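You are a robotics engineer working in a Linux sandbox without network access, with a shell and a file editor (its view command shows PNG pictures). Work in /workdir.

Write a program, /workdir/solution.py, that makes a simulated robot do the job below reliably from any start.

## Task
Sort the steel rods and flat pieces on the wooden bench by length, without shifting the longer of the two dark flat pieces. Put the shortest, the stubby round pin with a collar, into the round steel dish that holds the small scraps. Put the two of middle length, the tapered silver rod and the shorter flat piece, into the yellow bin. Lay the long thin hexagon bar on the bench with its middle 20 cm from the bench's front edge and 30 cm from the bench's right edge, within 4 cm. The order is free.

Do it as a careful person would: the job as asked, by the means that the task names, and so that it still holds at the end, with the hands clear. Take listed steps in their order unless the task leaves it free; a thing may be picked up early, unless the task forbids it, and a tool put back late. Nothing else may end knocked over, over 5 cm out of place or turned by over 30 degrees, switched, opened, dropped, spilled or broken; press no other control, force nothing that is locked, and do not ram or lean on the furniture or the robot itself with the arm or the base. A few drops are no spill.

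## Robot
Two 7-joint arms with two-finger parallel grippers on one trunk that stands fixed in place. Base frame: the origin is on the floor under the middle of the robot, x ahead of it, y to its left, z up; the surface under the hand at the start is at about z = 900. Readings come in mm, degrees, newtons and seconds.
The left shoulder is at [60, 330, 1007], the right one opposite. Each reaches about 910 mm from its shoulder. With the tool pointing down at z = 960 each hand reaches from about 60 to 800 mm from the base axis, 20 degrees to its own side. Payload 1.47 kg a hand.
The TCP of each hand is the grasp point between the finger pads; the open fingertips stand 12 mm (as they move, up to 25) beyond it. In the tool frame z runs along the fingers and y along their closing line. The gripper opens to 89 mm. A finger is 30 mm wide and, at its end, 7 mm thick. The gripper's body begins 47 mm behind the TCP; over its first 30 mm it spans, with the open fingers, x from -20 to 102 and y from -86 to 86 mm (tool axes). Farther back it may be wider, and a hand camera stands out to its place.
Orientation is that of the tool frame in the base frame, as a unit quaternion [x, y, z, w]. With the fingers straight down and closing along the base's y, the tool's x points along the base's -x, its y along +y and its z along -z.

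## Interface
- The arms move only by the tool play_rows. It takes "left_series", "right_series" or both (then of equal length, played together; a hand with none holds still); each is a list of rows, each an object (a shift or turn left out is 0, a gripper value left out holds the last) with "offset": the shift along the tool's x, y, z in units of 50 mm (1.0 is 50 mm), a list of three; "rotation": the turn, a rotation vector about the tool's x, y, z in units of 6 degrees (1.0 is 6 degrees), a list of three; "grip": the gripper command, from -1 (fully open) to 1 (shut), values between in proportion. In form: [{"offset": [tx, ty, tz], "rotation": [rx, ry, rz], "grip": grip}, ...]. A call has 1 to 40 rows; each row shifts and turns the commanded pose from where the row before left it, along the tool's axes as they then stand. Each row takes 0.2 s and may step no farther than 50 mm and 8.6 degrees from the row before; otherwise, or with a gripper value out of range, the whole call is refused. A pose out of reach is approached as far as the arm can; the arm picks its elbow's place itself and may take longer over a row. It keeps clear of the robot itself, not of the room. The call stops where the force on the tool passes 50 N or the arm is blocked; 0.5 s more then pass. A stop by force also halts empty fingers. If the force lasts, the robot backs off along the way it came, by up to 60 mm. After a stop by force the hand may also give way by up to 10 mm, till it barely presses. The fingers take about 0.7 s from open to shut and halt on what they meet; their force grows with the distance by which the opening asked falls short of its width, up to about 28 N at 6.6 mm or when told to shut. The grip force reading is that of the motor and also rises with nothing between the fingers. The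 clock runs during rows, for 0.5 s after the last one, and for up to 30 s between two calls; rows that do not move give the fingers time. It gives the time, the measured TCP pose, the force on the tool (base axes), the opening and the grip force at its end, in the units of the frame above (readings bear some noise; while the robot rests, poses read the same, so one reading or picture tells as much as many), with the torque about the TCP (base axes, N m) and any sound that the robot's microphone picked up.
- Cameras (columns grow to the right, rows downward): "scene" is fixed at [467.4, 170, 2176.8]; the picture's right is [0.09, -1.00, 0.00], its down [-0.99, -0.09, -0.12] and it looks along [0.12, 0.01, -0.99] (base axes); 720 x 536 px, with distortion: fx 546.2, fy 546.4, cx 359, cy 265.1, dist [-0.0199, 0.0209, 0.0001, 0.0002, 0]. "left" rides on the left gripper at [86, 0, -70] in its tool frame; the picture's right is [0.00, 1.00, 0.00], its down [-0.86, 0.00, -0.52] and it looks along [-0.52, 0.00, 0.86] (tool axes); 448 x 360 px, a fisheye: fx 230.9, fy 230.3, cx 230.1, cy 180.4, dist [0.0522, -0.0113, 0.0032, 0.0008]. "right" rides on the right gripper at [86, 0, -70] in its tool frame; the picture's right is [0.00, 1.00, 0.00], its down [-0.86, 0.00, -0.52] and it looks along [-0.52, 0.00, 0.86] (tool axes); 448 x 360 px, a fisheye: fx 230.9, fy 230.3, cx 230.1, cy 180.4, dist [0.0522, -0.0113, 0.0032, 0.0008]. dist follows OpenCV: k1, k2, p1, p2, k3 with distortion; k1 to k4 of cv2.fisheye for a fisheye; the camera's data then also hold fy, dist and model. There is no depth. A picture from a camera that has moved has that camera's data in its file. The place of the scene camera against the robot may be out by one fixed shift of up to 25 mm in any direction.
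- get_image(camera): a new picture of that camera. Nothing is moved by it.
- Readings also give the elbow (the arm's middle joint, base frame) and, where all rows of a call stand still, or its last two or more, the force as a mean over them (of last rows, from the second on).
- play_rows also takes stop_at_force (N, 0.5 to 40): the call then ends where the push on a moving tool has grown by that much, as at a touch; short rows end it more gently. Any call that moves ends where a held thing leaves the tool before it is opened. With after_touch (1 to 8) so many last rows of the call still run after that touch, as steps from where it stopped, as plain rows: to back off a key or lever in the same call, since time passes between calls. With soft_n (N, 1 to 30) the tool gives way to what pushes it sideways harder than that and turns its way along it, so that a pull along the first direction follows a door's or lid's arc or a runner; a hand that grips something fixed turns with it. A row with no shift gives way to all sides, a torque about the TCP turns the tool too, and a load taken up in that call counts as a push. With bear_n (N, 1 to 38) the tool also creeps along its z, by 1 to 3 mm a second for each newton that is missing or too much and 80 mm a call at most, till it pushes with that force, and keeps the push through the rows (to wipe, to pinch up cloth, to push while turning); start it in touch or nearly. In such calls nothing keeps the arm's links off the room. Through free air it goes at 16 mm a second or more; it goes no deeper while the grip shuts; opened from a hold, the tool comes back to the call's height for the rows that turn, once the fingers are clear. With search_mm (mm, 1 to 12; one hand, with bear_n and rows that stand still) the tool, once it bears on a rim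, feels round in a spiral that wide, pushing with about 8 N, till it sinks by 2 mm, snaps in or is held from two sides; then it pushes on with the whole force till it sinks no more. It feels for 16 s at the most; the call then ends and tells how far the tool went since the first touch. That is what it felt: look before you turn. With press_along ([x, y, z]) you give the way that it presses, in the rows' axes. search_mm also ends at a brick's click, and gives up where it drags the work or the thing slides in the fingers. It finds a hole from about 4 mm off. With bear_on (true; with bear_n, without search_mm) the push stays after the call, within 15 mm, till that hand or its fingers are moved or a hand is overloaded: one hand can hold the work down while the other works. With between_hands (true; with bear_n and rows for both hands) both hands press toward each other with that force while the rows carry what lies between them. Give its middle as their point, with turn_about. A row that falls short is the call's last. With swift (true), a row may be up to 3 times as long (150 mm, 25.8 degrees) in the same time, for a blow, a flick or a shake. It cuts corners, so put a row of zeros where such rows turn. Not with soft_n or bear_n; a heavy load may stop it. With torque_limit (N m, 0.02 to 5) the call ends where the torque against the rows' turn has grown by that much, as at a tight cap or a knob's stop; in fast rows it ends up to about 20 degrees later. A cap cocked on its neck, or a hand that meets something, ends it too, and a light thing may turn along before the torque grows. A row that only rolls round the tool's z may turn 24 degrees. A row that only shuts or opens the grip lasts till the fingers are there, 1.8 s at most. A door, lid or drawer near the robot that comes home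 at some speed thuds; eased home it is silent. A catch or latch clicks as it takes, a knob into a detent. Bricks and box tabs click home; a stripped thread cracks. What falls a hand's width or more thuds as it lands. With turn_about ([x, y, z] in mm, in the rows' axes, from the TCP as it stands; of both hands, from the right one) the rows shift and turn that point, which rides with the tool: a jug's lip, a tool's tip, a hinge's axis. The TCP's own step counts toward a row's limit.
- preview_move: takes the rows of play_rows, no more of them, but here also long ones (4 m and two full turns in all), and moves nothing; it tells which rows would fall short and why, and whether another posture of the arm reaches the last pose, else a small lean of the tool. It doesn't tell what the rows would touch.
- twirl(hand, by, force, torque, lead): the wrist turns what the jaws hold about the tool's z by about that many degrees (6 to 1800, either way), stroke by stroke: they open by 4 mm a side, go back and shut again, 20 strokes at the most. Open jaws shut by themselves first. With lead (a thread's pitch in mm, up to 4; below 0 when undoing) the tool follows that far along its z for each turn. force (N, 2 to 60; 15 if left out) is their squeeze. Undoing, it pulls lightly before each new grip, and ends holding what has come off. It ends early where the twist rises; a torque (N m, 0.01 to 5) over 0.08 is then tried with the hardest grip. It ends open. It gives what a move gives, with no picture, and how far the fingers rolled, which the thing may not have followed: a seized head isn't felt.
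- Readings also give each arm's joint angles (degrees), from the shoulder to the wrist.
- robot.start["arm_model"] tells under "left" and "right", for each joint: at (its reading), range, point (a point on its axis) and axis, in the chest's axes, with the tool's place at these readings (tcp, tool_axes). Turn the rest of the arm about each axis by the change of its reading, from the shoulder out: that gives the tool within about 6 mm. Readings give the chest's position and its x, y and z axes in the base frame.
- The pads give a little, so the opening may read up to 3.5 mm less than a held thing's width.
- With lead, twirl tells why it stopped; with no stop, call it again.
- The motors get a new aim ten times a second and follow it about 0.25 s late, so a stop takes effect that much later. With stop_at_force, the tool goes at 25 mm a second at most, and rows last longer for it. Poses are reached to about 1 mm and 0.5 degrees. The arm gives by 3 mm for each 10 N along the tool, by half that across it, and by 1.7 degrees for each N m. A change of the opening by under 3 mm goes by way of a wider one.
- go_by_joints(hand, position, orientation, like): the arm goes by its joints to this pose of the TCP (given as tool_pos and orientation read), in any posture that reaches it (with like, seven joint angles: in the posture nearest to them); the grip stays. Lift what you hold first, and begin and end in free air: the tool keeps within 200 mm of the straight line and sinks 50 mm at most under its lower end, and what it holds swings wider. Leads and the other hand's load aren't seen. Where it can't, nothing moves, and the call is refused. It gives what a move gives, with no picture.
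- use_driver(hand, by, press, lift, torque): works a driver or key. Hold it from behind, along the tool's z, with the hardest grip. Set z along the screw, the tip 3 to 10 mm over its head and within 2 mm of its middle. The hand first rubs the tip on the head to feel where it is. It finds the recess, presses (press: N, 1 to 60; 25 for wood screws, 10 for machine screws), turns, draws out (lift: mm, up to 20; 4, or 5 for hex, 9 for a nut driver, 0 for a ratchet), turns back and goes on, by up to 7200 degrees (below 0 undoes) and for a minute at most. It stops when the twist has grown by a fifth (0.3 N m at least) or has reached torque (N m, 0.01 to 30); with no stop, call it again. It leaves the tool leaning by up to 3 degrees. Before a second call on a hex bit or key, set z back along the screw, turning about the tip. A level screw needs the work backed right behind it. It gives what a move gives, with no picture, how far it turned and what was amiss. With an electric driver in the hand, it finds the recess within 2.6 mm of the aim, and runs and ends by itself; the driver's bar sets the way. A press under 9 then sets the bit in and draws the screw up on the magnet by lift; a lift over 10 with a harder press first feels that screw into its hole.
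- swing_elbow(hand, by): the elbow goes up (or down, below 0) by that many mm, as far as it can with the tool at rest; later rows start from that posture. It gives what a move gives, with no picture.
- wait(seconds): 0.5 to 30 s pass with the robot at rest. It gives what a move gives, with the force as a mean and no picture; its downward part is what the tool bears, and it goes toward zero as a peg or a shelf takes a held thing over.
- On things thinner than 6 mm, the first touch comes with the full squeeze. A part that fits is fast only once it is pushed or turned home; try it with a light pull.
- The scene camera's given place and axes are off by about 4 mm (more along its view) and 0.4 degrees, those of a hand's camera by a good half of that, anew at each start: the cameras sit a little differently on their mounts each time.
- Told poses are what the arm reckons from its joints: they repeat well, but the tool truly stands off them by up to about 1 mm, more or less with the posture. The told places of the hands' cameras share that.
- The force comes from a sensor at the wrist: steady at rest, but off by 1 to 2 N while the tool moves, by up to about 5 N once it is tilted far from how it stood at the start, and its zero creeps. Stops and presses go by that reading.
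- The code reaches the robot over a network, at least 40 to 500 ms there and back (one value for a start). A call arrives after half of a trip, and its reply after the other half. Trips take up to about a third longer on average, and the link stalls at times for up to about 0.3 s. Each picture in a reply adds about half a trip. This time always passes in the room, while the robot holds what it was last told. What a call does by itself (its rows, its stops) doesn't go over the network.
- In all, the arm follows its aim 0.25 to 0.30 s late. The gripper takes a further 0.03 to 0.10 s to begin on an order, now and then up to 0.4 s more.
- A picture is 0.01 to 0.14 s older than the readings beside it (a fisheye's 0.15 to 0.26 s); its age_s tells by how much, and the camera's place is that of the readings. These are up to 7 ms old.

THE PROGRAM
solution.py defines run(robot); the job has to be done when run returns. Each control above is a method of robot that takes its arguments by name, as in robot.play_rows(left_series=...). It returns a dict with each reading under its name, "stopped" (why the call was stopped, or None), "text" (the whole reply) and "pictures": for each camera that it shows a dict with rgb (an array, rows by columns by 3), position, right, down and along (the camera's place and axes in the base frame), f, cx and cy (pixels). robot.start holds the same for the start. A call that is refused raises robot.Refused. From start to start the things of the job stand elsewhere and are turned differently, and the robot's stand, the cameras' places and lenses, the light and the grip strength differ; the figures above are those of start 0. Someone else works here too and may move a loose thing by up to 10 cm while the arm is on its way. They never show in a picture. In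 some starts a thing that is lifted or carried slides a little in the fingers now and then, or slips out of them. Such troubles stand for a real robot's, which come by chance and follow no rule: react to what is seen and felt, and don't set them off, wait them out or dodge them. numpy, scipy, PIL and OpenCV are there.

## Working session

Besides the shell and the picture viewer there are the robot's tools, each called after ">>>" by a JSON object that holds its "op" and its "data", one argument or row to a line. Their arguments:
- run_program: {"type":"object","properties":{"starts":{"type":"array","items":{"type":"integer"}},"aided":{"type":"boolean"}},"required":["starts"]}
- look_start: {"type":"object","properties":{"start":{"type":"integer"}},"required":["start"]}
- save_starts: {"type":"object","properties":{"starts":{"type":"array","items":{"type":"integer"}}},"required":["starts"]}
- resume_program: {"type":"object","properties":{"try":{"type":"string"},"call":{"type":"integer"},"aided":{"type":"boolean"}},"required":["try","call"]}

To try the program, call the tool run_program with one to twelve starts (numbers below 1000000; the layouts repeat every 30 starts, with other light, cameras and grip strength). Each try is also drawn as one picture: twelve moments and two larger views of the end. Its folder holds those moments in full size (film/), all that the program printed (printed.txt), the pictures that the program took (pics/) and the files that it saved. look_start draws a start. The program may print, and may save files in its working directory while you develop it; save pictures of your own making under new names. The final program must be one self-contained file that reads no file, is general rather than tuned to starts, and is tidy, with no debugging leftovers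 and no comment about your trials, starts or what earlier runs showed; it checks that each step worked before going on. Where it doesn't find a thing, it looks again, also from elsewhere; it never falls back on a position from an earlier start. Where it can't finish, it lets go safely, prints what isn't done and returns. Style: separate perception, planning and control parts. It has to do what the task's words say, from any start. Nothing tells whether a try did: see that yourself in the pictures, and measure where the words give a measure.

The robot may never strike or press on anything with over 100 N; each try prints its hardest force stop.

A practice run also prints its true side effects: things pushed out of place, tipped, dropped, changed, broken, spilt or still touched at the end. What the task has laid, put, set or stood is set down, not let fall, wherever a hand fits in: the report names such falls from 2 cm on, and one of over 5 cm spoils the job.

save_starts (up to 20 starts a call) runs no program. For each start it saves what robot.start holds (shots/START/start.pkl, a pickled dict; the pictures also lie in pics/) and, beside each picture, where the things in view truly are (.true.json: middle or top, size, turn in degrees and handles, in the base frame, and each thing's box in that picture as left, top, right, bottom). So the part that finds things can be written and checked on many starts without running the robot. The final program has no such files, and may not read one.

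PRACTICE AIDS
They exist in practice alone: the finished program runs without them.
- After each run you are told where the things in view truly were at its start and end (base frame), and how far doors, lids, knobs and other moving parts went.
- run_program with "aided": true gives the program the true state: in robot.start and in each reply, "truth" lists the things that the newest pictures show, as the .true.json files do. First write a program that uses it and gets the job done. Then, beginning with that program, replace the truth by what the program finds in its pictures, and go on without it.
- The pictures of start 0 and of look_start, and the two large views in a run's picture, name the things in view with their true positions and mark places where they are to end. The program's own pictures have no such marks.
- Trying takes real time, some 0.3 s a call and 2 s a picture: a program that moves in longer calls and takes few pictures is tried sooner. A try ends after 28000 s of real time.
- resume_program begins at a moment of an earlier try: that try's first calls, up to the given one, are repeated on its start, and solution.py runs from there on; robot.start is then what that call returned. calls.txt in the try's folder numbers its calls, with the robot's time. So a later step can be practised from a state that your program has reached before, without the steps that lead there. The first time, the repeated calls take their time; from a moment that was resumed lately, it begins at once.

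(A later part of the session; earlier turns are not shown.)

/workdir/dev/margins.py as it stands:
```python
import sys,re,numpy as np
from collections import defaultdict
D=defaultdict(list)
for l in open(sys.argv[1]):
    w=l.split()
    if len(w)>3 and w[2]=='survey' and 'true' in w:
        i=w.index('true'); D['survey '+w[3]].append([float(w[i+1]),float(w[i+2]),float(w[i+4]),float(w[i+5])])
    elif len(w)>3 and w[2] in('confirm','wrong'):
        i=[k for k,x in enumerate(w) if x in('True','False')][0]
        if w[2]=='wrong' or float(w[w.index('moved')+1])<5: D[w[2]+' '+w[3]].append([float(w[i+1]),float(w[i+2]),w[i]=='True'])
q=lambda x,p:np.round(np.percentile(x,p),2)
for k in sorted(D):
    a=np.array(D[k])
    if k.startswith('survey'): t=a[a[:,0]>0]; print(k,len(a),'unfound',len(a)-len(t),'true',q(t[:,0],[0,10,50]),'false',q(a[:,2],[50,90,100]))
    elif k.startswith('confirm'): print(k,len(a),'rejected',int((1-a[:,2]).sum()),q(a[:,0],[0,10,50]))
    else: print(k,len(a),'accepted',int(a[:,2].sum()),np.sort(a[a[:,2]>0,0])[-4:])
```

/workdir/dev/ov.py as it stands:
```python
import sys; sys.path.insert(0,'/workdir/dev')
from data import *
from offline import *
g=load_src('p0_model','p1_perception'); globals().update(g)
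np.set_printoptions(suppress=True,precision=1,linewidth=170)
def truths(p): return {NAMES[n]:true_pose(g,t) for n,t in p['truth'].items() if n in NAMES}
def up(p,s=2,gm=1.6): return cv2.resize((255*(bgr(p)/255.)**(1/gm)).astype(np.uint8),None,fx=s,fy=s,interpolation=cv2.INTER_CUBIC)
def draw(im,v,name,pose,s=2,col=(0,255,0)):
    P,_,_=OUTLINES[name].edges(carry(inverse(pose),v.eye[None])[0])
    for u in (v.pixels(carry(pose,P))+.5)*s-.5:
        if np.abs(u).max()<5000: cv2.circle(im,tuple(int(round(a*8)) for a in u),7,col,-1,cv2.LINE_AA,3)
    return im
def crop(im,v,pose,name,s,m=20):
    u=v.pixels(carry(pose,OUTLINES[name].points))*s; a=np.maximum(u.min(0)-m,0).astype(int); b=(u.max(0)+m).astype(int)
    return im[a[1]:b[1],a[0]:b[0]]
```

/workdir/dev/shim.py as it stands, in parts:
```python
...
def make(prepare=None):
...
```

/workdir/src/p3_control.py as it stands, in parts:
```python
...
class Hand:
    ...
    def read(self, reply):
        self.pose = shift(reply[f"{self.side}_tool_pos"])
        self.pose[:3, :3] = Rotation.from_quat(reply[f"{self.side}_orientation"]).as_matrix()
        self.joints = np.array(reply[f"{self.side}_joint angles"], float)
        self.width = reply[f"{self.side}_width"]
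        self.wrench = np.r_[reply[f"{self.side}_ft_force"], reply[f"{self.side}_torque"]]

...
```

>>> {"op": "run_program", "data": {
  "starts": [48,49,50,51,52,53,54,55,56,57,58,59]
}}

```text
start 48: the program ran to its end; ended at 300 s after 170 calls; force stops 0; side effects: none; picture: runs/022_start48/film.png
truly, at the start (base frame, mm): locating pin middle [779.0, 98.0, 955.0], turned 81.0 degrees; scrap dish middle [789.0, 246.0, 921.0], turned -119.0 degrees; drift pin middle [471.0, 166.0, 914.0], turned -7.0 degrees; offcut bin middle [464.0, 448.0, 962.0], turned 160.0 degrees; sawn flat bar middle [603.0, 59.0, 912.0], turned -90.0 degrees; hexagon bar middle [570.0, -90.0, 910.0], turned 180.0 degrees; fitting bench top top [675.0, 30.0, 900.0], turned -90.0 degrees; flat bar middle [570.0, 90.0, 904.0], turned 180.0 degrees
truly, at the end (base frame, mm): locating pin middle [788.0, 246.0, 969.0], turned 92.0 degrees; scrap dish middle [789.0, 246.0, 921.0], turned -119.0 degrees; drift pin middle [464.0, 447.0, 928.0], turned -110.0 degrees; offcut bin middle [466.0, 447.0, 962.0], turned 160.0 degrees; sawn flat bar middle [468.0, 446.0, 909.0], turned 71.0 degrees; hexagon bar middle [546.0, -299.0, 910.0], turned -135.0 degrees; fitting bench top top [675.0, 30.0, 900.0], turned -90.0 degrees; flat bar middle [570.0, 90.0, 904.0], turned 180.0 degrees; vice jaw middle [355.0, 770.0, 970.0], slid to -0.0 (shut 0.0, open 80.0); vice screw bar middle [280.0, 770.0, 946.0], turned to -0.0 degrees (shut 0.0, open 200.0)
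truly, parts that move: vice jaw slides from 0 (shut) to 80 (open) mm: -0 at the start, -0 to -0 on the way, -0 at the end; vice screw bar turns from 0 (shut) to 200 (open) degrees: -0 at the start, -0 to -0 on the way, -0 at the end
Done: the collared pin is at its goal.
Done: the shorter flat piece is at its goal.
Done: the tapered rod is at its goal.
Done: the hexagon bar is at its goal.

start 49: the program ran to its end; ended at 723 s after 373 calls; force stops 0; side effects: none; picture: runs/022_start49/film.png
truly, at the start (base frame, mm): locating pin middle [504.0, 203.0, 955.0], turned -83.0 degrees; scrap dish middle [789.0, 118.0, 921.0], turned 154.0 degrees; drift pin middle [330.0, 108.0, 914.0], turned 1.0 degrees; offcut bin middle [488.0, 378.0, 962.0], turned 53.0 degrees; sawn flat bar middle [502.0, -41.0, 912.0], turned -90.0 degrees; hexagon bar middle [470.0, -190.0, 910.0], turned 180.0 degrees; fitting bench top top [575.0, -70.0, 900.0], turned -90.0 degrees; flat bar middle [470.0, -10.0, 904.0], turned 180.0 degrees
truly, at the end (base frame, mm): locating pin middle [789.0, 118.0, 969.0], turned -112.0 degrees; scrap dish middle [789.0, 118.0, 921.0], turned 154.0 degrees; drift pin middle [495.0, 377.0, 928.0], turned -37.0 degrees; offcut bin middle [491.0, 379.0, 962.0], turned 53.0 degrees; sawn flat bar middle [493.0, 379.0, 909.0], turned 143.0 degrees; hexagon bar middle [449.0, -395.0, 910.0], turned -135.0 degrees; fitting bench top top [575.0, -70.0, 900.0], turned -90.0 degrees; flat bar middle [470.0, -10.0, 904.0], turned 180.0 degrees; vice jaw middle [255.0, 670.0, 970.0], slid to -0.0 (shut 0.0, open 80.0); vice screw bar middle [180.0, 670.0, 946.0], turned to -0.0 degrees (shut 0.0, open 200.0)
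truly, parts that move: vice jaw slides from 0 (shut) to 80 (open) mm: -0 at the start, -0 to -0 on the way, -0 at the end; vice screw bar turns from 0 (shut) to 200 (open) degrees: -0 at the start, -0 to -0 on the way, -0 at the end
Looking again: the collared pin has slipped from the fingers.
Looking again: the shorter flat piece has slipped from the fingers.
Looking again: something is in the way of the shorter flat piece.
Done: the collared pin is at its goal.
Done: the shorter flat piece is at its goal.
Done: the tapered rod is at its goal.
Done: the hexagon bar is at its goal.

start 50: the program ran to its end; ended at 396 s after 218 calls; force stops 0; side effects: none; picture: runs/022_start50/film.png
truly, at the start (base frame, mm): locating pin middle [563.0, 244.0, 955.0], turned 101.0 degrees; scrap dish middle [735.0, 140.0, 921.0], turned -174.0 degrees; drift pin middle [410.0, 299.0, 914.0], turned 149.0 degrees; offcut bin middle [381.0, 515.0, 962.0], turned 38.0 degrees; sawn flat bar middle [453.0, 59.0, 912.0], turned -90.0 degrees; hexagon bar middle [420.0, -90.0, 910.0], turned 180.0 degrees; fitting bench top top [525.0, 30.0, 900.0], turned -90.0 degrees; flat bar middle [420.0, 90.0, 904.0], turned 180.0 degrees; lid middle [700.0, -10.0, 1019.0], turned 180.0 degrees
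truly, at the end (base frame, mm): locating pin middle [734.0, 140.0, 969.0], turned 128.0 degrees; scrap dish middle [735.0, 140.0, 921.0], turned -174.0 degrees; drift pin middle [384.0, 520.0, 928.0], turned 128.0 degrees; offcut bin middle [384.0, 517.0, 962.0], turned 39.0 degrees; sawn flat bar middle [385.0, 519.0, 909.0], turned -51.0 degrees; hexagon bar middle [400.0, -301.0, 910.0], turned -136.0 degrees; fitting bench top top [525.0, 30.0, 900.0], turned -90.0 degrees; flat bar middle [420.0, 90.0, 904.0], turned 180.0 degrees; vice jaw middle [205.0, 770.0, 970.0], slid to -0.0 (shut 0.0, open 80.0); vice screw bar middle [130.0, 770.0, 946.0], turned to -0.0 degrees (shut 0.0, open 200.0)
truly, parts that move: vice jaw slides from 0 (shut) to 80 (open) mm: -0 at the start, -0 to -0 on the way, -0 at the end; vice screw bar turns from 0 (shut) to 200 (open) degrees: -0 at the start, -0 to -0 on the way, -0 at the end
Looking again: the shorter flat piece has slipped from the fingers.
Done: the collared pin is at its goal.
Done: the shorter flat piece is at its goal.
Done: the tapered rod is at its goal.
Done: the hexagon bar is at its goal.

start 51: the program ran to its end; ended at 315 s after 161 calls; force stops 0; side effects: none; picture: runs/022_start51/film.png
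truly, at the start (base frame, mm): locating pin middle [658.0, 170.0, 955.0], turned -68.0 degrees; scrap dish middle [797.0, 130.0, 921.0], turned -163.0 degrees; drift pin middle [430.0, 173.0, 914.0], turned 0.0 degrees; offcut bin middle [485.0, 364.0, 962.0], turned 49.0 degrees; sawn flat bar middle [503.0, 9.0, 912.0], turned -90.0 degrees; hexagon bar middle [470.0, -140.0, 910.0], turned -180.0 degrees; fitting bench top top [575.0, -20.0, 900.0], turned -90.0 degrees; flat bar middle [470.0, 40.0, 904.0], turned -180.0 degrees
truly, at the end (base frame, mm): locating pin middle [796.0, 131.0, 969.0], turned -81.0 degrees; scrap dish middle [797.0, 130.0, 921.0], turned -163.0 degrees; drift pin middle [484.0, 360.0, 928.0], turned 139.0 degrees; offcut bin middle [485.0, 363.0, 962.0], turned 48.0 degrees; sawn flat bar middle [485.0, 365.0, 909.0], turned -41.0 degrees; hexagon bar middle [447.0, -350.0, 910.0], turned -135.0 degrees; fitting bench top top [575.0, -20.0, 900.0], turned -90.0 degrees; flat bar middle [470.0, 40.0, 904.0], turned -180.0 degrees; vice jaw middle [255.0, 720.0, 970.0], slid to -0.0 (shut 0.0, open 80.0); vice screw bar middle [180.0, 720.0, 946.0], turned to -0.0 degrees (shut 0.0, open 200.0)
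truly, parts that move: vice jaw slides from 0 (shut) to 80 (open) mm: -0 at the start, -0 to -0 on the way, -0 at the end; vice screw bar turns from 0 (shut) to 200 (open) degrees: -0 at the start, -0 to -0 on the way, -0 at the end
Done: the collared pin is at its goal.
Done: the shorter flat piece is at its goal.
Done: the tapered rod is at its goal.
Done: the hexagon bar is at its goal.

start 52: the program ran to its end; ended at 498 s after 293 calls; force stops 0; side effects: none; picture: runs/022_start52/film.png
truly, at the start (base frame, mm): locating pin middle [527.0, 323.0, 955.0], turned 11.0 degrees; scrap dish middle [853.0, 174.0, 921.0], turned -133.0 degrees; drift pin middle [345.0, 241.0, 914.0], turned 88.0 degrees; offcut bin middle [555.0, 518.0, 962.0], turned 11.0 degrees; sawn flat bar middle [553.0, 59.0, 912.0], turned -90.0 degrees; hexagon bar middle [520.0, -90.0, 910.0], turned 180.0 degrees; fitting bench top top [625.0, 30.0, 900.0], turned -90.0 degrees; flat bar middle [520.0, 90.0, 904.0], turned 180.0 degrees
truly, at the end (base frame, mm): locating pin middle [849.0, 179.0, 938.0], turned -100.0 degrees; scrap dish middle [854.0, 173.0, 921.0], turned -132.0 degrees; drift pin middle [557.0, 521.0, 928.0], turned 102.0 degrees; offcut bin middle [555.0, 520.0, 962.0], turned 11.0 degrees; sawn flat bar middle [553.0, 521.0, 909.0], turned -79.0 degrees; hexagon bar middle [499.0, -298.0, 910.0], turned -136.0 degrees; fitting bench top top [625.0, 30.0, 900.0], turned -90.0 degrees; flat bar middle [520.0, 90.0, 904.0], turned 180.0 degrees; vice jaw middle [305.0, 770.0, 970.0], slid to -0.0 (shut 0.0, open 80.0); vice screw bar middle [230.0, 770.0, 946.0], turned to -0.0 degrees (shut 0.0, open 200.0)
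truly, parts that move: vice jaw slides from 0 (shut) to 80 (open) mm: -0 at the start, -0 to -0 on the way, -0 at the end; vice screw bar turns from 0 (shut) to 200 (open) degrees: -0 at the start, -0 to -0 on the way, -0 at the end
Looking again: the collared pin has slipped from the fingers.
Looking again: the hexagon bar has slipped from the fingers.
Done: the collared pin is at its goal.
Done: the shorter flat piece is at its goal.
Done: the tapered rod is at its goal.
Done: the hexagon bar is at its goal.

start 53: the program ran to its end; ended at 473 s after 260 calls; force stops 0; side effects: none; picture: runs/022_start53/film.png
truly, at the start (base frame, mm): locating pin middle [769.0, 152.0, 955.0], turned 86.0 degrees; scrap dish middle [933.0, 196.0, 921.0], turned 179.0 degrees; drift pin middle [504.0, -89.0, 914.0], turned 179.0 degrees; offcut bin middle [581.0, 432.0, 962.0], turned -37.0 degrees; sawn flat bar middle [653.0, 9.0, 912.0], turned -90.0 degrees; hexagon bar middle [620.0, -140.0, 910.0], turned 180.0 degrees; fitting bench top top [725.0, -20.0, 900.0], turned -90.0 degrees; flat bar middle [620.0, 40.0, 904.0], turned 180.0 degrees
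truly, at the end (base frame, mm): locating pin middle [933.0, 196.0, 969.0], turned 67.0 degrees; scrap dish middle [933.0, 196.0, 921.0], turned 179.0 degrees; drift pin middle [584.0, 435.0, 928.0], turned -127.0 degrees; offcut bin middle [584.0, 435.0, 962.0], turned -36.0 degrees; sawn flat bar middle [585.0, 437.0, 909.0], turned -126.0 degrees; hexagon bar middle [597.0, -347.0, 910.0], turned 135.0 degrees; fitting bench top top [725.0, -20.0, 900.0], turned -90.0 degrees; flat bar middle [620.0, 40.0, 904.0], turned 180.0 degrees; vice screw bar middle [330.0, 720.0, 946.0], turned to -0.0 degrees (shut 0.0, open 200.0); vice jaw middle [405.0, 720.0, 970.0], slid to -0.0 (shut 0.0, open 80.0)
truly, parts that move: vice screw bar turns from 0 (shut) to 200 (open) degrees: -0 at the start, -0 to -0 on the way, -0 at the end; vice jaw slides from 0 (shut) to 80 (open) mm: -0 at the start, -0 to -0 on the way, -0 at the end
Looking again: the shorter flat piece has slipped from the fingers.
Looking again: the shorter flat piece is not where it was.
Done: the collared pin is at its goal.
Done: the shorter flat piece is at its goal.
Done: the tapered rod is at its goal.
Done: the hexagon bar is at its goal.

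start 54: the program ran to its end; ended at 529 s after 286 calls; force stops 0; side effects: none; picture: runs/022_start54/film.png
truly, at the start (base frame, mm): locating pin middle [589.0, 273.0, 955.0], turned 177.0 degrees; scrap dish middle [756.0, 153.0, 921.0], turned -108.0 degrees; drift pin middle [474.0, 379.0, 914.0], turned 46.0 degrees; offcut bin middle [432.0, 596.0, 962.0], turned -92.0 degrees; sawn flat bar middle [453.0, 59.0, 912.0], turned -90.0 degrees; hexagon bar middle [420.0, -90.0, 910.0], turned 180.0 degrees; fitting bench top top [525.0, 30.0, 900.0], turned -90.0 degrees; flat bar middle [420.0, 90.0, 904.0], turned 180.0 degrees; lid middle [700.0, -10.0, 1019.0], turned 180.0 degrees
truly, at the end (base frame, mm): locating pin middle [755.0, 153.0, 969.0], turned 148.0 degrees; scrap dish middle [756.0, 153.0, 921.0], turned -108.0 degrees; drift pin middle [437.0, 591.0, 928.0], turned -2.0 degrees; offcut bin middle [434.0, 594.0, 962.0], turned -91.0 degrees; sawn flat bar middle [434.0, 590.0, 909.0], turned 179.0 degrees; hexagon bar middle [402.0, -297.0, 910.0], turned -135.0 degrees; fitting bench top top [525.0, 30.0, 900.0], turned -90.0 degrees; flat bar middle [420.0, 90.0, 904.0], turned 180.0 degrees; vice jaw middle [205.0, 770.0, 970.0], slid to -0.0 (shut 0.0, open 80.0)
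truly, parts that move: vice jaw slides from 0 (shut) to 80 (open) mm: -0 at the start, -0 to -0 on the way, -0 at the end; vice screw bar turns from 0 (shut) to 200 (open) degrees: -0 at the start, -0 to -0 on the way, -0 at the end
Looking again: the shorter flat piece has slipped from the fingers.
Looking again: the tapered rod is not where it was.
Done: the collared pin is at its goal.
Done: the shorter flat piece is at its goal.
Done: the tapered rod is at its goal.
Done: the hexagon bar is at its goal.

start 55: the program ran to its end; ended at 325 s after 169 calls; force stops 0; side effects: none; picture: runs/022_start55/film.png
truly, at the start (base frame, mm): locating pin middle [696.0, 18.0, 955.0], turned -98.0 degrees; scrap dish middle [848.0, 188.0, 921.0], turned -40.0 degrees; drift pin middle [598.0, 269.0, 914.0], turned 8.0 degrees; offcut bin middle [555.0, 474.0, 962.0], turned -148.0 degrees; sawn flat bar middle [553.0, 59.0, 912.0], turned -90.0 degrees; hexagon bar middle [511.0, -187.0, 910.0], turned 91.0 degrees; fitting bench top top [625.0, 30.0, 900.0], turned -90.0 degrees; flat bar middle [520.0, 90.0, 904.0], turned -180.0 degrees
truly, at the end (base frame, mm): locating pin middle [847.0, 188.0, 969.0], turned -71.0 degrees; scrap dish middle [848.0, 188.0, 921.0], turned -40.0 degrees; drift pin middle [559.0, 473.0, 928.0], turned -59.0 degrees; offcut bin middle [558.0, 473.0, 962.0], turned -148.0 degrees; sawn flat bar middle [560.0, 473.0, 909.0], turned 122.0 degrees; hexagon bar middle [498.0, -296.0, 910.0], turned 91.0 degrees; fitting bench top top [625.0, 30.0, 900.0], turned -90.0 degrees; flat bar middle [520.0, 90.0, 904.0], turned -180.0 degrees; vice jaw middle [305.0, 770.0, 970.0], slid to -0.0 (shut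 0.0, open 80.0); vice screw bar middle [230.0, 770.0, 946.0], turned to -0.0 degrees (shut 0.0, open 200.0)
truly, parts that move: vice jaw slides from 0 (shut) to 80 (open) mm: -0 at the start, -0 to -0 on the way, -0 at the end; vice screw bar turns from 0 (shut) to 200 (open) degrees: -0 at the start, -0 to -0 on the way, -0 at the end
Done: the collared pin is at its goal.
Done: the shorter flat piece is at its goal.
Done: the tapered rod is at its goal.
Done: the hexagon bar is at its goal.

start 56: the program ran to its end; ended at 373 s after 210 calls; force stops 0; side effects: none; picture: runs/022_start56/film.png
truly, at the start (base frame, mm): locating pin middle [809.0, 326.0, 955.0], turned 4.0 degrees; scrap dish middle [775.0, 146.0, 921.0], turned 178.0 degrees; drift pin middle [628.0, 271.0, 914.0], turned 91.0 degrees; offcut bin middle [385.0, 493.0, 962.0], turned 174.0 degrees; sawn flat bar middle [553.0, 59.0, 912.0], turned -90.0 degrees; hexagon bar middle [520.0, -90.0, 910.0], turned 180.0 degrees; fitting bench top top [625.0, 30.0, 900.0], turned -90.0 degrees; flat bar middle [520.0, 90.0, 904.0], turned 180.0 degrees
truly, at the end (base frame, mm): locating pin middle [774.0, 145.0, 969.0], turned -27.0 degrees; scrap dish middle [775.0, 146.0, 921.0], turned 178.0 degrees; drift pin middle [386.0, 499.0, 928.0], turned 83.0 degrees; offcut bin middle [385.0, 490.0, 962.0], turned 174.0 degrees; sawn flat bar middle [385.0, 490.0, 909.0], turned 84.0 degrees; hexagon bar middle [498.0, -300.0, 910.0], turned -135.0 degrees; fitting bench top top [625.0, 30.0, 900.0], turned -90.0 degrees; flat bar middle [520.0, 90.0, 904.0], turned 180.0 degrees; vice jaw middle [305.0, 770.0, 970.0], slid to -0.0 (shut 0.0, open 80.0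); vice screw bar middle [230.0, 770.0, 946.0], turned to -0.0 degrees (shut 0.0, open 200.0)
truly, parts that move: vice jaw slides from 0 (shut) to 80 (open) mm: -0 at the start, -0 to -0 on the way, -0 at the end; vice screw bar turns from 0 (shut) to 200 (open) degrees: -0 at the start, -0 to -0 on the way, -0 at the end
Looking again: the shorter flat piece was not met as planned.
Done: the collared pin is at its goal.
Done: the shorter flat piece is at its goal.
Done: the tapered rod is at its goal.
Done: the hexagon bar is at its goal.

start 57: the program ran to its end; ended at 1131 s after 474 calls; force stops 0; side effects: none; picture: runs/022_start57/film.png
truly, at the start (base frame, mm): locating pin middle [647.0, 102.0, 955.0], turned 73.0 degrees; scrap dish middle [901.0, 57.0, 921.0], turned 109.0 degrees; drift pin middle [431.0, -194.0, 914.0], turned -177.0 degrees; offcut bin middle [613.0, 289.0, 962.0], turned 25.0 degrees; sawn flat bar middle [603.0, -91.0, 912.0], turned -90.0 degrees; hexagon bar middle [570.0, -240.0, 910.0], turned -180.0 degrees; fitting bench top top [675.0, -120.0, 900.0], turned -90.0 degrees; flat bar middle [570.0, -60.0, 904.0], turned -180.0 degrees
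truly, at the end (base frame, mm): locating pin middle [644.0, 106.0, 955.0], turned -131.0 degrees; scrap dish middle [901.0, 57.0, 921.0], turned 109.0 degrees; drift pin middle [612.0, 293.0, 928.0], turned 115.0 degrees; offcut bin middle [613.0, 289.0, 962.0], turned 25.0 degrees; sawn flat bar middle [615.0, 290.0, 909.0], turned -65.0 degrees; hexagon bar middle [545.0, -446.0, 910.0], turned 135.0 degrees; fitting bench top top [675.0, -120.0, 900.0], turned -90.0 degrees; flat bar middle [570.0, -60.0, 904.0], turned 180.0 degrees; vice jaw middle [355.0, 620.0, 970.0], slid to -0.0 (shut 0.0, open 80.0); vice screw bar middle [280.0, 620.0, 946.0], turned to -0.0 degrees (shut 0.0, open 200.0)
truly, parts that move: vice jaw slides from 0 (shut) to 80 (open) mm: -0 at the start, -0 to -0 on the way, -0 at the end; vice screw bar turns from 0 (shut) to 200 (open) degrees: -0 at the start, -0 to -0 on the way, -0 at the end
Looking again: the collared pin does not sit well in the fingers.
Not done: the collared pin was not seen at its goal.
Done: the shorter flat piece is at its goal.
Done: the tapered rod is at its goal.
Done: the hexagon bar is at its goal.

start 58: the program ran to its end; ended at 390 s after 205 calls; force stops 0; side effects: none; picture: runs/022_start58/film.png
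truly, at the start (base frame, mm): locating pin middle [490.0, 220.0, 955.0], turned 101.0 degrees; scrap dish middle [802.0, 192.0, 921.0], turned -98.0 degrees; drift pin middle [400.0, 70.0, 914.0], turned -90.0 degrees; offcut bin middle [554.0, 393.0, 962.0], turned 177.0 degrees; sawn flat bar middle [503.0, 9.0, 912.0], turned -90.0 degrees; hexagon bar middle [467.0, -233.0, 910.0], turned -153.0 degrees; fitting bench top top [575.0, -20.0, 900.0], turned -90.0 degrees; flat bar middle [470.0, 40.0, 904.0], turned 180.0 degrees; lid middle [750.0, -60.0, 1019.0], turned 180.0 degrees
truly, at the end (base frame, mm): locating pin middle [801.0, 194.0, 969.0], turned 110.0 degrees; scrap dish middle [802.0, 192.0, 921.0], turned -98.0 degrees; drift pin middle [563.0, 484.0, 928.0], turned -94.0 degrees; offcut bin middle [560.0, 482.0, 962.0], turned 177.0 degrees; sawn flat bar middle [562.0, 481.0, 909.0], turned 86.0 degrees; hexagon bar middle [449.0, -353.0, 910.0], turned -138.0 degrees; fitting bench top top [575.0, -20.0, 900.0], turned -90.0 degrees; flat bar middle [470.0, 40.0, 904.0], turned 180.0 degrees; vice jaw middle [255.0, 720.0, 970.0], slid to -0.0 (shut 0.0, open 80.0); vice screw bar middle [180.0, 720.0, 946.0], turned to -0.0 degrees (shut 0.0, open 200.0)
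truly, parts that move: vice jaw slides from 0 (shut) to 80 (open) mm: -0 at the start, -0 to -0 on the way, -0 at the end; vice screw bar turns from 0 (shut) to 200 (open) degrees: -0 at the start, -0 to -0 on the way, -0 at the end
Looking again: the collared pin was not met as planned.
Done: the collared pin is at its goal.
Done: the shorter flat piece is at its goal.
Done: the tapered rod is at its goal.
Done: the hexagon bar is at its goal.

start 59: the program ran to its end; ended at 383 s after 208 calls; force stops 0; side effects: none; picture: runs/022_start59/film.png
truly, at the start (base frame, mm): locating pin middle [664.0, 325.0, 955.0], turned -94.0 degrees; scrap dish middle [790.0, 224.0, 921.0], turned 88.0 degrees; drift pin middle [371.0, 275.0, 914.0], turned -61.0 degrees; offcut bin middle [507.0, 518.0, 962.0], turned -124.0 degrees; sawn flat bar middle [503.0, 109.0, 912.0], turned -90.0 degrees; hexagon bar middle [470.0, -40.0, 910.0], turned 180.0 degrees; fitting bench top top [575.0, 80.0, 900.0], turned -90.0 degrees; flat bar middle [470.0, 140.0, 904.0], turned 180.0 degrees; lid middle [750.0, 40.0, 1019.0], turned 180.0 degrees
truly, at the end (base frame, mm): locating pin middle [789.0, 223.0, 969.0], turned -105.0 degrees; scrap dish middle [790.0, 224.0, 921.0], turned 88.0 degrees; drift pin middle [509.0, 517.0, 928.0], turned -34.0 degrees; offcut bin middle [507.0, 518.0, 962.0], turned -124.0 degrees; sawn flat bar middle [508.0, 519.0, 909.0], turned 146.0 degrees; hexagon bar middle [449.0, -250.0, 910.0], turned -135.0 degrees; fitting bench top top [575.0, 80.0, 900.0], turned -90.0 degrees; flat bar middle [470.0, 140.0, 904.0], turned 180.0 degrees; vice jaw middle [255.0, 820.0, 970.0], slid to -0.0 (shut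 0.0, open 80.0); vice screw bar middle [180.0, 820.0, 946.0], turned to -0.0 degrees (shut 0.0, open 200.0)
truly, parts that move: vice jaw slides from 0 (shut) to 80 (open) mm: -0 at the start, -0 to -0 on the way, -0 at the end; vice screw bar turns from 0 (shut) to 200 (open) degrees: -0 at the start, -0 to -0 on the way, -0 at the end
Looking again: the collared pin is not where it was.
Done: the collared pin is at its goal.
Done: the shorter flat piece is at its goal.
Done: the tapered rod is at its goal.
Done: the hexagon bar is at its goal.
```

View /workdir/runs/022_start57/film.png

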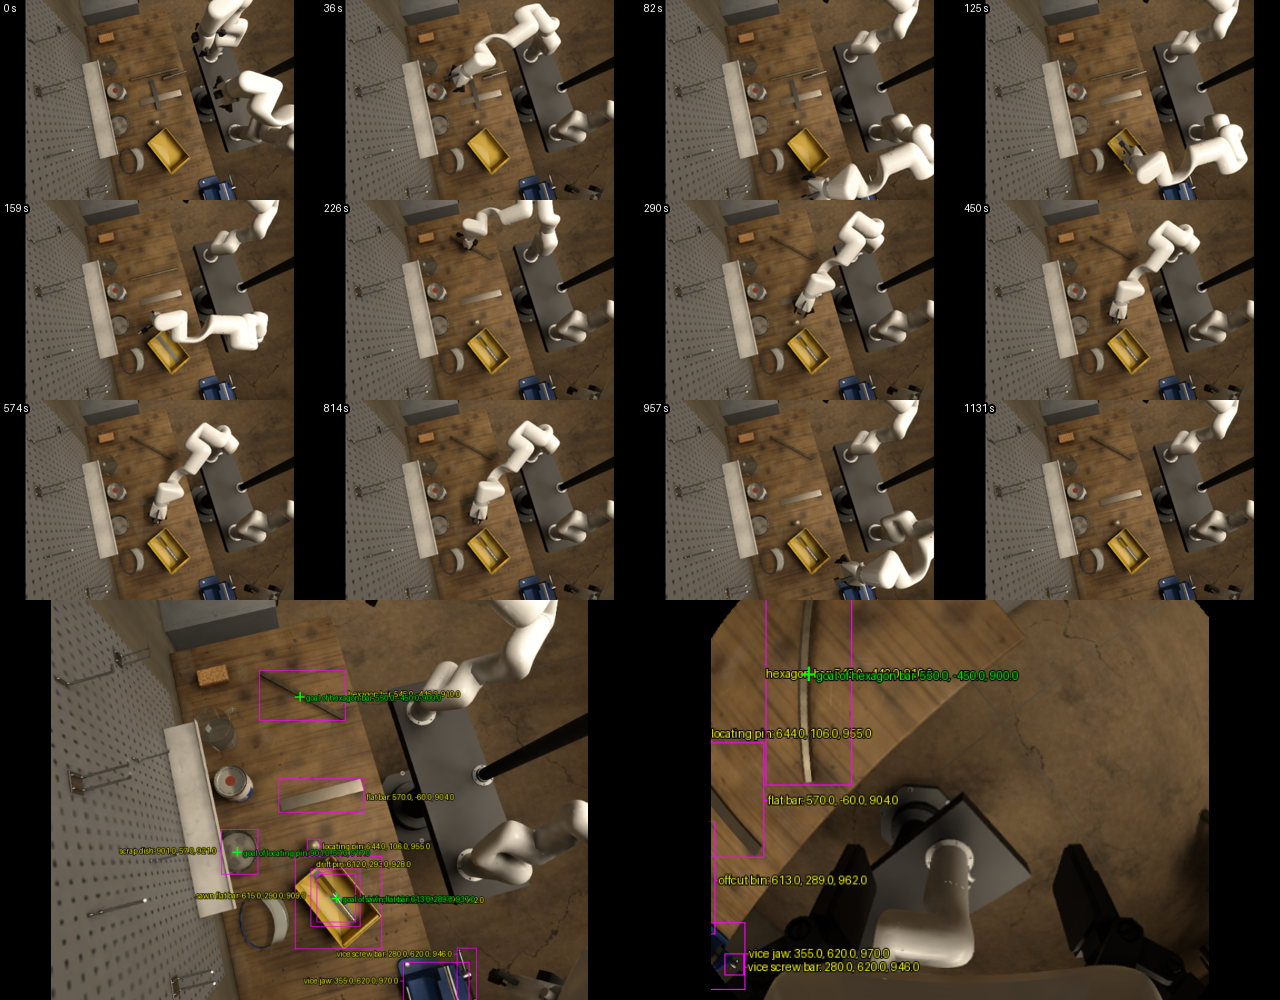

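```bash
cd /workdir; head -120 runs/022_start57/calls.txt | cut -c1-220; ls runs/022_start57/pics | wc -l; cat dev/shim.py
```

```text
1 3.5 s go_by_joints
2 6.9 s go_by_joints
3 8.6 s go_by_joints
4 10.3 s go_by_joints
5 11.7 s go_by_joints
6 12.0 s get_image
7 13.8 s go_by_joints
8 15.5 s go_by_joints
9 15.7 s get_image
10 17.3 s go_by_joints
11 18.9 s go_by_joints
12 20.6 s go_by_joints
13 22.1 s go_by_joints
14 22.3 s get_image
15 24.2 s go_by_joints
16 25.7 s go_by_joints
17 25.9 s get_image
18 28.7 s go_by_joints
19 30.1 s go_by_joints
20 30.3 s get_image
21 32.8 s go_by_joints
22 34.1 s go_by_joints
23 34.3 s get_image
24 36.5 s go_by_joints
25 36.7 s get_image
26 38.4 s go_by_joints
27 38.6 s get_image
28 40.6 s go_by_joints
29 42.2 s go_by_joints
30 44.0 s go_by_joints
31 45.7 s go_by_joints
32 45.9 s get_image
33 48.3 s go_by_joints
34 49.7 s go_by_joints
35 49.9 s get_image
36 52.0 s go_by_joints
37 52.2 s get_image
38 54.0 s go_by_joints
39 54.2 s get_image
40 82.2 s play_rows
41 83.7 s go_by_joints
42 85.2 s go_by_joints
43 86.6 s play_rows
44 86.8 s get_image
45 90.8 s play_rows
46 91.1 s get_image
47 92.8 s play_rows
48 94.8 s play_rows
49 95.0 s get_image
50 97.1 s play_rows
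51 101.9 s play_rows
52 102.1 s get_image
53 103.3 s play_rows
54 111.2 s play_rows
55 113.3 s play_rows
56 114.6 s wait
57 115.5 s play_rows
58 116.5 s play_rows
59 117.7 s wait
60 119.9 s play_rows
61 121.0 s play_rows
62 124.8 s play_rows
63 125.0 s get_image
64 128.8 s go_by_joints
65 130.3 s go_by_joints
66 132.1 s play_rows
67 134.0 s play_rows
68 134.2 s get_image
69 138.5 s play_rows
70 138.8 s get_image
71 140.7 s play_rows
72 142.7 s play_rows
73 142.9 s get_image
74 144.1 s play_rows
75 147.8 s play_rows
76 151.2 s play_rows
77 152.5 s go_by_joints
78 155.8 s play_rows
79 159.4 s play_rows
80 160.6 s go_by_joints
81 164.0 s play_rows
82 167.3 s play_rows
83 168.6 s go_by_joints
84 170.1 s play_rows
85 170.3 s get_image
86 171.5 s play_rows
87 176.9 s play_rows
88 181.3 s play_rows
89 182.5 s wait
90 183.5 s play_rows
91 184.7 s wait
92 186.3 s play_rows
93 187.8 s play_rows
94 190.9 s play_rows
95 191.1 s get_image
96 196.1 s go_by_joints
97 198.7 s go_by_joints
98 200.5 s go_by_joints
99 202.9 s go_by_joints
100 204.5 s go_by_joints
101 205.9 s play_rows
102 206.1 s get_image
103 210.1 s play_rows
104 210.3 s get_image
105 212.1 s play_rows
106 214.9 s play_rows
107 215.1 s get_image
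108 218.6 s play_rows
109 218.8 s get_image
110 221.4 s play_rows
111 224.3 s play_rows
112 225.5 s wait
113 226.4 s play_rows
114 227.4 s play_rows
115 228.6 s wait
116 231.2 s play_rows
117 232.3 s play_rows
118 234.3 s play_rows
119 234.5 s get_image
120 238.7 s go_by_joints
266
"""Development harness: loads the parts, logs calls and pictures; truth (if given) is only reported."""
import sys,pickle,time,traceback; sys.path.insert(0,'/workdir/dev')
import numpy as np
from offline import load_src,NAMES,true_pose
np.set_printoptions(suppress=True,precision=1,linewidth=170)

import builtins
def print(*a,**k):
    k.pop('file',None)
    with open('trace.txt','a') as f: builtins.print(*a,file=f,**k)
def both(*a):
    print(*a); builtins.print(*a)

class Spy:
    def __init__(s,robot): s.r=robot; s.start=dict(robot.start); s.start.setdefault('arm_model',pickle.load(open('/workdir/shots/10/start.pkl','rb'))['arm_model']); s.Refused=robot.Refused; s.truth={}; s.n=0; s.last=robot.start
    def __getattr__(s,name):
        f=getattr(s.r,name)
        def call(**k):
            s.n+=1
            try: r=f(**k)
            except s.Refused as e:
                print(f"  #{s.n} REFUSED {name}",e); raise
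            moved=[]
            for t in r.get('truth') or []:
                if t['name']=='steel offcut':
                    key=t['name']+str(min(range(4),key=lambda i:np.linalg.norm(np.subtract(s.truth['steel offcut%d'%i]['centre'],t['centre'])) if 'steel offcut%d'%i in s.truth else 22))
                    t=dict(t,name=key)
                o=s.truth.get(t['name'])
                if o and 'centre' in t and np.linalg.norm(np.subtract(o['centre'],t['centre']))>3: moved.append(f"{t['name']}->{t['centre']} {t['yaw']} {t['tilt']}")
                s.truth[t['name']]=t
            if name=='get_image':
                r['pictures'][k['camera']]['truth']={t['name']:t for t in r.get('truth') or []}; r['pictures'][k['camera']]['call']=s.n; r['pictures'][k['camera']]['things']=r.get('truth')
                print(f"  #{s.n} picture {k['camera']}",*moved)
            else:
                s.last=r; h=k.get('hand') or ('left' if 'left_series' in k else 'right' if 'right_series' in k else s.h); s.h=h
                rows=k.get(h+'_series',[]); extra={a:b for a,b in k.items() if a in('stop_at_force','by','bear_n')}
                print(f"  #{s.n} t{r['t']} {name[:5]} {h[0]} n{len(rows)} {extra or ''} p{r[h+'_tool_pos']} w{r[h+'_width']} F{r[h+'_ft_force']} q{np.round(r[h+'_joint angles']).astype(int)}",(r['stopped'] or '')[:110],*moved,*[v for a,v in r.items() if 'sound' in a or 'hear' in a])
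            return r
        return call

def make(prepare=None):
    g=load_src('p0_model','p1_perception','p2_plan','p3_control','p4_job'); log=[]; g['print']=both
    V=g['View']; init=V.__init__
    def keep(s,*a): init(s,*a); s.args=a
    V.__init__=keep
    S=g['Sight']; fits=[]; _fit=g['fit']
    def spy_fit(*a,**k):
        m=_fit(*a,**k); fits.append((m.pose,m.support,m.length)); return m
    g['fit']=spy_fit
    def wrap(name):
        f=getattr(S,name)
        def call(s,views,*a):
            vs=views if isinstance(views,list) else [views]; t=time.process_time(); fits.clear()
            entry={'what':name,'views':[v.args for v in vs],'args':[tuple(x) if isinstance(x,tuple) else x for x in a],'before':dict(s.layout.poses),'corner':s.layout.corner,'mount':{k:list(v) for k,v in s.mount_errors.items()},'clutter':None}
            r=f(s,views,*a); entry['after']=dict(s.layout.poses); entry['result']=tuple(r) if isinstance(r,tuple) else r; log.append(entry)
            if name=='survey' and s.layout.clutter is not None: entry['clutter']=s.layout.clutter[2]<=0
            report(g,s.layout,entry,time.process_time()-t,len(log)-1,fits)
            return r
        setattr(S,name,call)
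    for n in ('find_bench','survey','in_place','confirm','in_hand'): wrap(n)
    J=g['Job']; mp=J.move_piece
    def move_piece(s,plan):
        both('PLAN',plan.grasp.load.name,plan.side,'final' if plan.final else 'RELAY',round(plan.cost,2),'tilt',round(np.degrees(np.arccos(min(1,-plan.grasp.tool[2,2]))))); return mp(s,plan)
    J.move_piece=move_piece
    dp=J.drag_piece
    def drag_piece(s,d):
        both('DRAG',d.name,d.side,d.stroke,round(d.cost,2),'tilts',[round(np.degrees(np.arccos(min(1,-t[2,2])))) for t in d.path[1:-1]]); return dp(s,d)
    J.drag_piece=drag_piece
    H=g['Hand']; lv=H.lever
    def lever(s):
        r=lv(s); c=g['carry'](s.pose@s.load.hold,g['PIECES'][s.load.name].centre[None])[0]-s.pose[:3,3]
        print(f'    weight {s.weight():.2f} lever {r} expected {c[:2]}'); return r
    H.lever=lever
    td=J.touch_down
    def touch_down(s,*a):
        r=td(s,*a); print(f'    touch {r:.1f}'); return r
    J.touch_down=touch_down
    if prepare: prepare(g)
    def run(robot):
        try: g['run'](Spy(robot))
        except Exception: both(traceback.format_exc())
        pickle.dump(log,open('log.pkl','wb'))
    return run

def report(g,layout,entry,seconds,index,fits):
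    T={}
    for v in entry['views']: T.update(v[0].get('truth',{}))
    T={NAMES[n]:true_pose(g,t) for n,t in T.items() if n in NAMES}
    mid=g['middle_of']
    def sup(p):
        near=[f for f in fits if g['apart'](f[0],p)[0]<6 and g['apart'](f[0],p)[1]<4]
        return f" s{max(f[1] for f in near):.2f}" if near else ''
    def say(n,p):
        return f"{n[:7]} {mid(n,p).round()} {g['bearing'](g['long_axis'](n,p)):.0f}/{np.degrees(np.arccos(min(1,p[2,2]))):.0f}"+sup(p)+(f" err{mid(n,p)-mid(n,T[n])}" if n in T else '')
    head=f"    [{index}] {entry['what']} {seconds:.1f}s"
    if entry['what']=='find_bench': print(head,layout.corner)
    elif entry['what']=='in_hand': print(head,entry['result'][1][:3,3],'was',entry['args'][0][1][:3,3],say(entry['result'][0],entry['views'][0][2]@entry['result'][1]))
    elif entry['what']=='survey':
        print(head,len(entry['views']),'views; MISSING',[n for n in g['POSTURES'] if n not in layout.poses])
        for n,p in layout.poses.items(): print('       ',say(n,p))
    else:
        n=entry['args'][0]; print(head,entry['result'],say(n,layout.poses[n]) if n in layout.poses else n+' GONE')
```

```bash
cd /workdir; PYTHONPATH=/tmp python - <<'E'
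s=open('dev/shim.py').read()
a=s.index("    dp=J.drag_piece"); b=s.index("    H=g['Hand']")
open('dev/shim.py','w').write(s[:a]+s[b:])
E
cat > solution.py <<'E'
import sys
sys.path.insert(0,'/workdir/dev')
from shim import make
def prepare(g): g['MOST_ROUNDS']=3
run=make(prepare)
E
cat dev/offline.py dev/seefit.py dev/tr.sh; python dev/margins.py /tmp/ev_s.txt; python dev/margins.py /tmp/ev_s_v1.txt; grep -E "BAD|MISSING" /tmp/ev_s.txt
```

```text
import sys,time; sys.path.insert(0,'/workdir/dev')
from geo import start; from tab import truth
def load_src(*parts):
    g={}
    for p in parts: exec(compile(open(f'/workdir/src/{p}.py').read(),p+'.py','exec'),g)
    return g
NAMES={'locating pin':'collared pin','drift pin':'tapered rod','sawn flat bar':'shorter flat piece','hexagon bar':'hexagon bar','flat bar':'longer flat piece','offcut bin':'yellow bin','scrap dish':'scrap dish'}
def true_pose(g,t):
    import numpy as np
    sh,tu,Z,Y=g['shift'],g['turn'],g['Z'],g['Y']; c=np.array(t['centre'],float); n=t['name']
    if n=='locating pin':
        if t['tilt']<30: return sh(c-55*Z)
        return sh(c)@tu(Z,t['yaw'])@tu(Y,t['tilt'])@sh(-55*Z)
    if n=='scrap dish': return sh([c[0],c[1],900])
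    if n=='offcut bin': return sh([c[0],c[1],900])@tu(Z,t['yaw']-90)
    return sh(c)@tu(Z,t['yaw'])@tu(Y,t['tilt'] if n=='sawn flat bar' else 0)
def true_clutter(g,corner):
    import numpy as np
    o=corner+(-100,-50,0); X,Y,Zz=np.meshgrid(*[np.arange(n)*10. for n in (80,165,26)],indexing='ij'); X=X-100; Y=Y-50
    D=np.full(X.shape,100.)
    for x,y,r,h in ((500,590,53,121),(510,1050,82,76),(500,390,65,145),(40,1370,110,130)):
        D=np.minimum(D,np.hypot(np.maximum(np.hypot(X-x,Y-y)-r,0),np.maximum(Zz-h,0)))
    return o,10.,D
def true_layout(g,T):
    import numpy as np
    L=g['Layout'](); t=T['fitting bench top']['top']; L.corner=np.array([t[0]-325,t[1]-630,900.])
    for n,m in NAMES.items():
        if n in T: L.poses[m]=true_pose(g,T[n])
    L.clutter=true_clutter(g,L.corner); return L
"""seefit.py RUN INDEX NAME: repeats a logged look and shows the fitted outline (green) and the truth (red) in each view."""
import sys; sys.path.insert(0,'/workdir/dev')
from ov import *
from collections import namedtuple
Load=namedtuple('Load','name hold width')
fits=[]; _fit=g['fit']
def spy_fit(*a,**k):
    m=_fit(*a,**k); fits.append((a[0],m)); return m
g['fit']=spy_fit
def redo(r,i,lg=None):
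    lg=lg or log(r); e=lg[i]; L=Layout(); S=Sight(L)
    vs=[View(*a) for a in e['views']]; S.mount_errors=e['mount']; S.adjust(vs)
    L.corner=e['corner']; L.poses=dict(e['before']); fits.clear()
    T={}
    for a in e['views']: T.update(truths(a[0]))
    args=[Load(*x) if isinstance(x,tuple) else x for x in e['args']]
    res=getattr(S,e['what'])(vs if e['what'] in('survey','find_bench') else vs[0],*args)
    return e,L,S,vs,T,res
if __name__=='__main__':
    r,i,n=sys.argv[1],int(sys.argv[2]),globals()[sys.argv[3]]
    e,L,S,vs,T,res=redo(r,i)
    print(e['what'],[ (t['name'],t['centre'],t['yaw'],t['tilt']) for a in e['views'] for k,t in a[0]['truth'].items() if NAMES.get(k)==n][:1])
    mine=vs[0].tool@res.hold if e['what']=='in_hand' else L.poses.get(n)
    ms=[m for o,m in fits if o is OUTLINES[n]]
    for m in sorted(ms,key=lambda m:-S.merit(m))[:8]+ms[-1:]: print(middle_of(n,m.pose),f'{bearing(long_axis(n,m.pose)):.0f} up {long_axis(n,m.pose)[2]:.2f} sup {m.support:.2f} len {m.length:.0f}',S.possible(n,m.pose))
    ims=[]; s=4 if len(vs)>1 else 2
    for pose,col in ((mine,(0,255,0)),(T.get(n,e['before'].get(n)),None if len(vs)>1 else (0,0,255))):
        if pose is None: continue
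        for v,a in zip(vs,e['views']):
            u=v.pixels(middle_of(n,pose)[None])[0]
            if len(vs)==1: ims.append(draw(up(a[0],2),v,n,pose,2,col))
            elif 20<u[0]<430 and 20<u[1]<340:
                im=up(a[0],s)
                if col: draw(im,v,n,pose,s,col)
                im=cv2.copyMakeBorder(im,200,200,200,200,0); c=(u*s).astype(int)+200
                ims.append(im[c[1]-170:c[1]+170,c[0]-170:c[0]+170])
    cv2.imwrite('/workdir/v/fit.png',mont(ims,5 if len(vs)>1 else 2))
#!/bin/bash
sed -e 's/steel offcut[0-9]->\[[^]]*\] [-0-9.]* [0-9]*//g; s/stopped in row \([0-9]*\) ([a-z]* hand): the force on the tool changed.*pose now/FORCE\1/; s/; the commanded pose is now the measured one//; s/stop_at_force/saf/; s/\.0\([],]\)/\1/g' /workdir/runs/$1/trace.txt | cut -c1-${2:-200}
survey collare 133 unfound 5 true [0.46 0.5  0.6 ] false [0.35 0.42 0.49]
survey hexagon 133 unfound 0 true [0.47 0.55 0.62] false [0.28 0.41 0.47]
survey longer 133 unfound 0 true [0.46 0.63 0.69] false [0.44 0.51 0.62]
survey scrap 133 unfound 0 true [0.48 0.53 0.59] false [0.32 0.35 0.38]
survey shorter 133 unfound 8 true [0.47 0.68 0.8 ] false [0.51 0.64 0.9 ]
survey tapered 133 unfound 2 true [0.29 0.58 0.68] false [0.41 0.48 0.55]
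survey yellow 133 unfound 0 true [0.48 0.62 0.69] false [0.35 0.42 0.56]
survey collare 44 unfound 0 true [0.48 0.48 0.58] false [0.35 0.44 0.48]
survey hexagon 44 unfound 0 true [0.52 0.54 0.64] false [0.28 0.41 0.45]
survey longer 44 unfound 0 true [0.58 0.65 0.7 ] false [0.44 0.51 0.62]
survey scrap 44 unfound 0 true [0.5  0.53 0.58] false [0.33 0.36 0.38]
survey shorter 44 unfound 0 true [0.62 0.68 0.79] false [0.51 0.66 0.69]
survey tapered 44 unfound 0 true [0.51 0.57 0.68] false [0.39 0.48 0.55]
survey yellow 44 unfound 0 true [0.57 0.61 0.69] false [0.34 0.42 0.56]
006_start0 28 survey shorter true 0.50 363 false 0.56 339 err [-53.7  32.5   0. ] 0.1 BAD
007_start2 30 survey shorter true 0.47 532 false 0.90 302 err [-60.9  -1.1   0. ] 0.4 BAD
008_start10 4 survey collare true 0 0 false 0.37 223 MISSING
008_start10 9 survey shorter true 0 0 false 0.51 711 err [-12.8 -10.7 -33. ] 19.0 BAD
008_start10 9 survey collare true 0 0 false 0.35 199 MISSING
008_start10 25 survey shorter true 0 0 false 0.52 704 err [-163.3 -225.7  -27. ] 61.1 BAD
008_start10 25 survey collare true 0 0 false 0.28 219 MISSING
008_start10 39 survey shorter true 0 0 false 0.50 342 MISSING
008_start10 39 survey collare true 0 0 false 0.37 224 MISSING
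008_start10 50 survey shorter true 0 0 false 0.49 795 err [-13.5 -11.6 -33. ] 18.0 BAD
008_start10 50 survey collare true 0 0 false 0.34 202 MISSING
008_start12 31 survey tapered true 0.60 899 false 0.33 486 err [-17.3  -0.1  -0.2] 1.1 BAD
008_start14 33 survey shorter true 0.69 754 false 0.44 577 err [ 7.1 -5.7  0. ] 1.1 BAD
008_start9 9 survey collare true 0.46 578 false 0.30 272 MISSING
008_start9 36 survey shorter true 0.58 423 false 0.50 303 err [-25.7  14.2   0. ] 0.4 BAD
015_start32 25 survey tapered true 0.75 488 false 0.40 287 err [-2.9 -0.3  1. ] 176.8 BAD
017_start40 1 survey shorter true 0.56 1979 false 0.51 1069 err [1.2 1.2 2. ] 89.5 BAD
017_start40 1 survey collare true 0.47 642 false 0.27 210 MISSING
017_start40 5 survey shorter true 0.59 1670 false 0.45 401 err [0.1 0.1 2.2] 89.7 BAD
017_start40 25 survey shorter true 0 0 false 0.58 936 err [ 38.3 -27.  -37. ] 17.4 BAD
018_start12 12 survey shorter true 0.81 2400 false 0.45 543 err [-1.6  0.9  0. ] 90.0 BAD
018_start12 15 survey shorter true 0 0 false 0.46 897 err [267.3 -17.5   0. ] 90.0 BAD
018_start12 19 survey shorter true 0.82 2337 false 0.42 555 err [-0.9  0.9  0. ] 90.0 BAD
007_start1 6 survey collare true 0.46 680 false 0.34 660 MISSING
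008_start1 1 survey shorter true 0.83 1254 false 0.63 1029 err [-0.9  1.1 -7. ] 4.0 BAD
008_start13 30 survey tapered true 0.56 468 false 0.42 520 err [-3.1  2.2  0.2] 175.9 BAD
008_start8 25 survey tapered true 0.66 488 false 0.42 307 err [ -5.1 -16.5   0. ] 177.4 BAD
008_start8 36 survey tapered true 0.67 490 false 0.37 304 err [-4.5 -1.6  0.1] 177.6 BAD
012_start15 22 survey tapered true 0.55 514 false 0.29 425 err [-5.1  2.8 -0. ] 177.8 BAD
013_start18 27 survey tapered true 0.58 431 false 0.47 376 err [ -4.4 -22.3  -0.7] 179.6 BAD
014_start27 76 survey tapered true 0.57 881 false 0.22 531 err [-2.5 -2.2  2.6] 177.3 BAD
015_start33 25 survey tapered true 0.70 477 false 0.42 375 err [-3.3 -1.9  0.5] 179.4 BAD
018_start0 9 survey tapered true 0 0 false 0.37 1741 MISSING
018_start2 5 survey shorter true 0 0 false 0.58 734 err [ 50.4  86.8 -44. ] 22.3 BAD
018_start2 9 survey shorter true 0 0 false 0.45 1767 err [-23.8  41.4 -39. ] 21.3 BAD
018_start2 9 survey tapered true 0.29 1814 false 0.40 873 err [ 0.6 13.   0. ] 0.3 BAD
018_start6 9 survey tapered true 0 0 false 0.34 1903 MISSING
```

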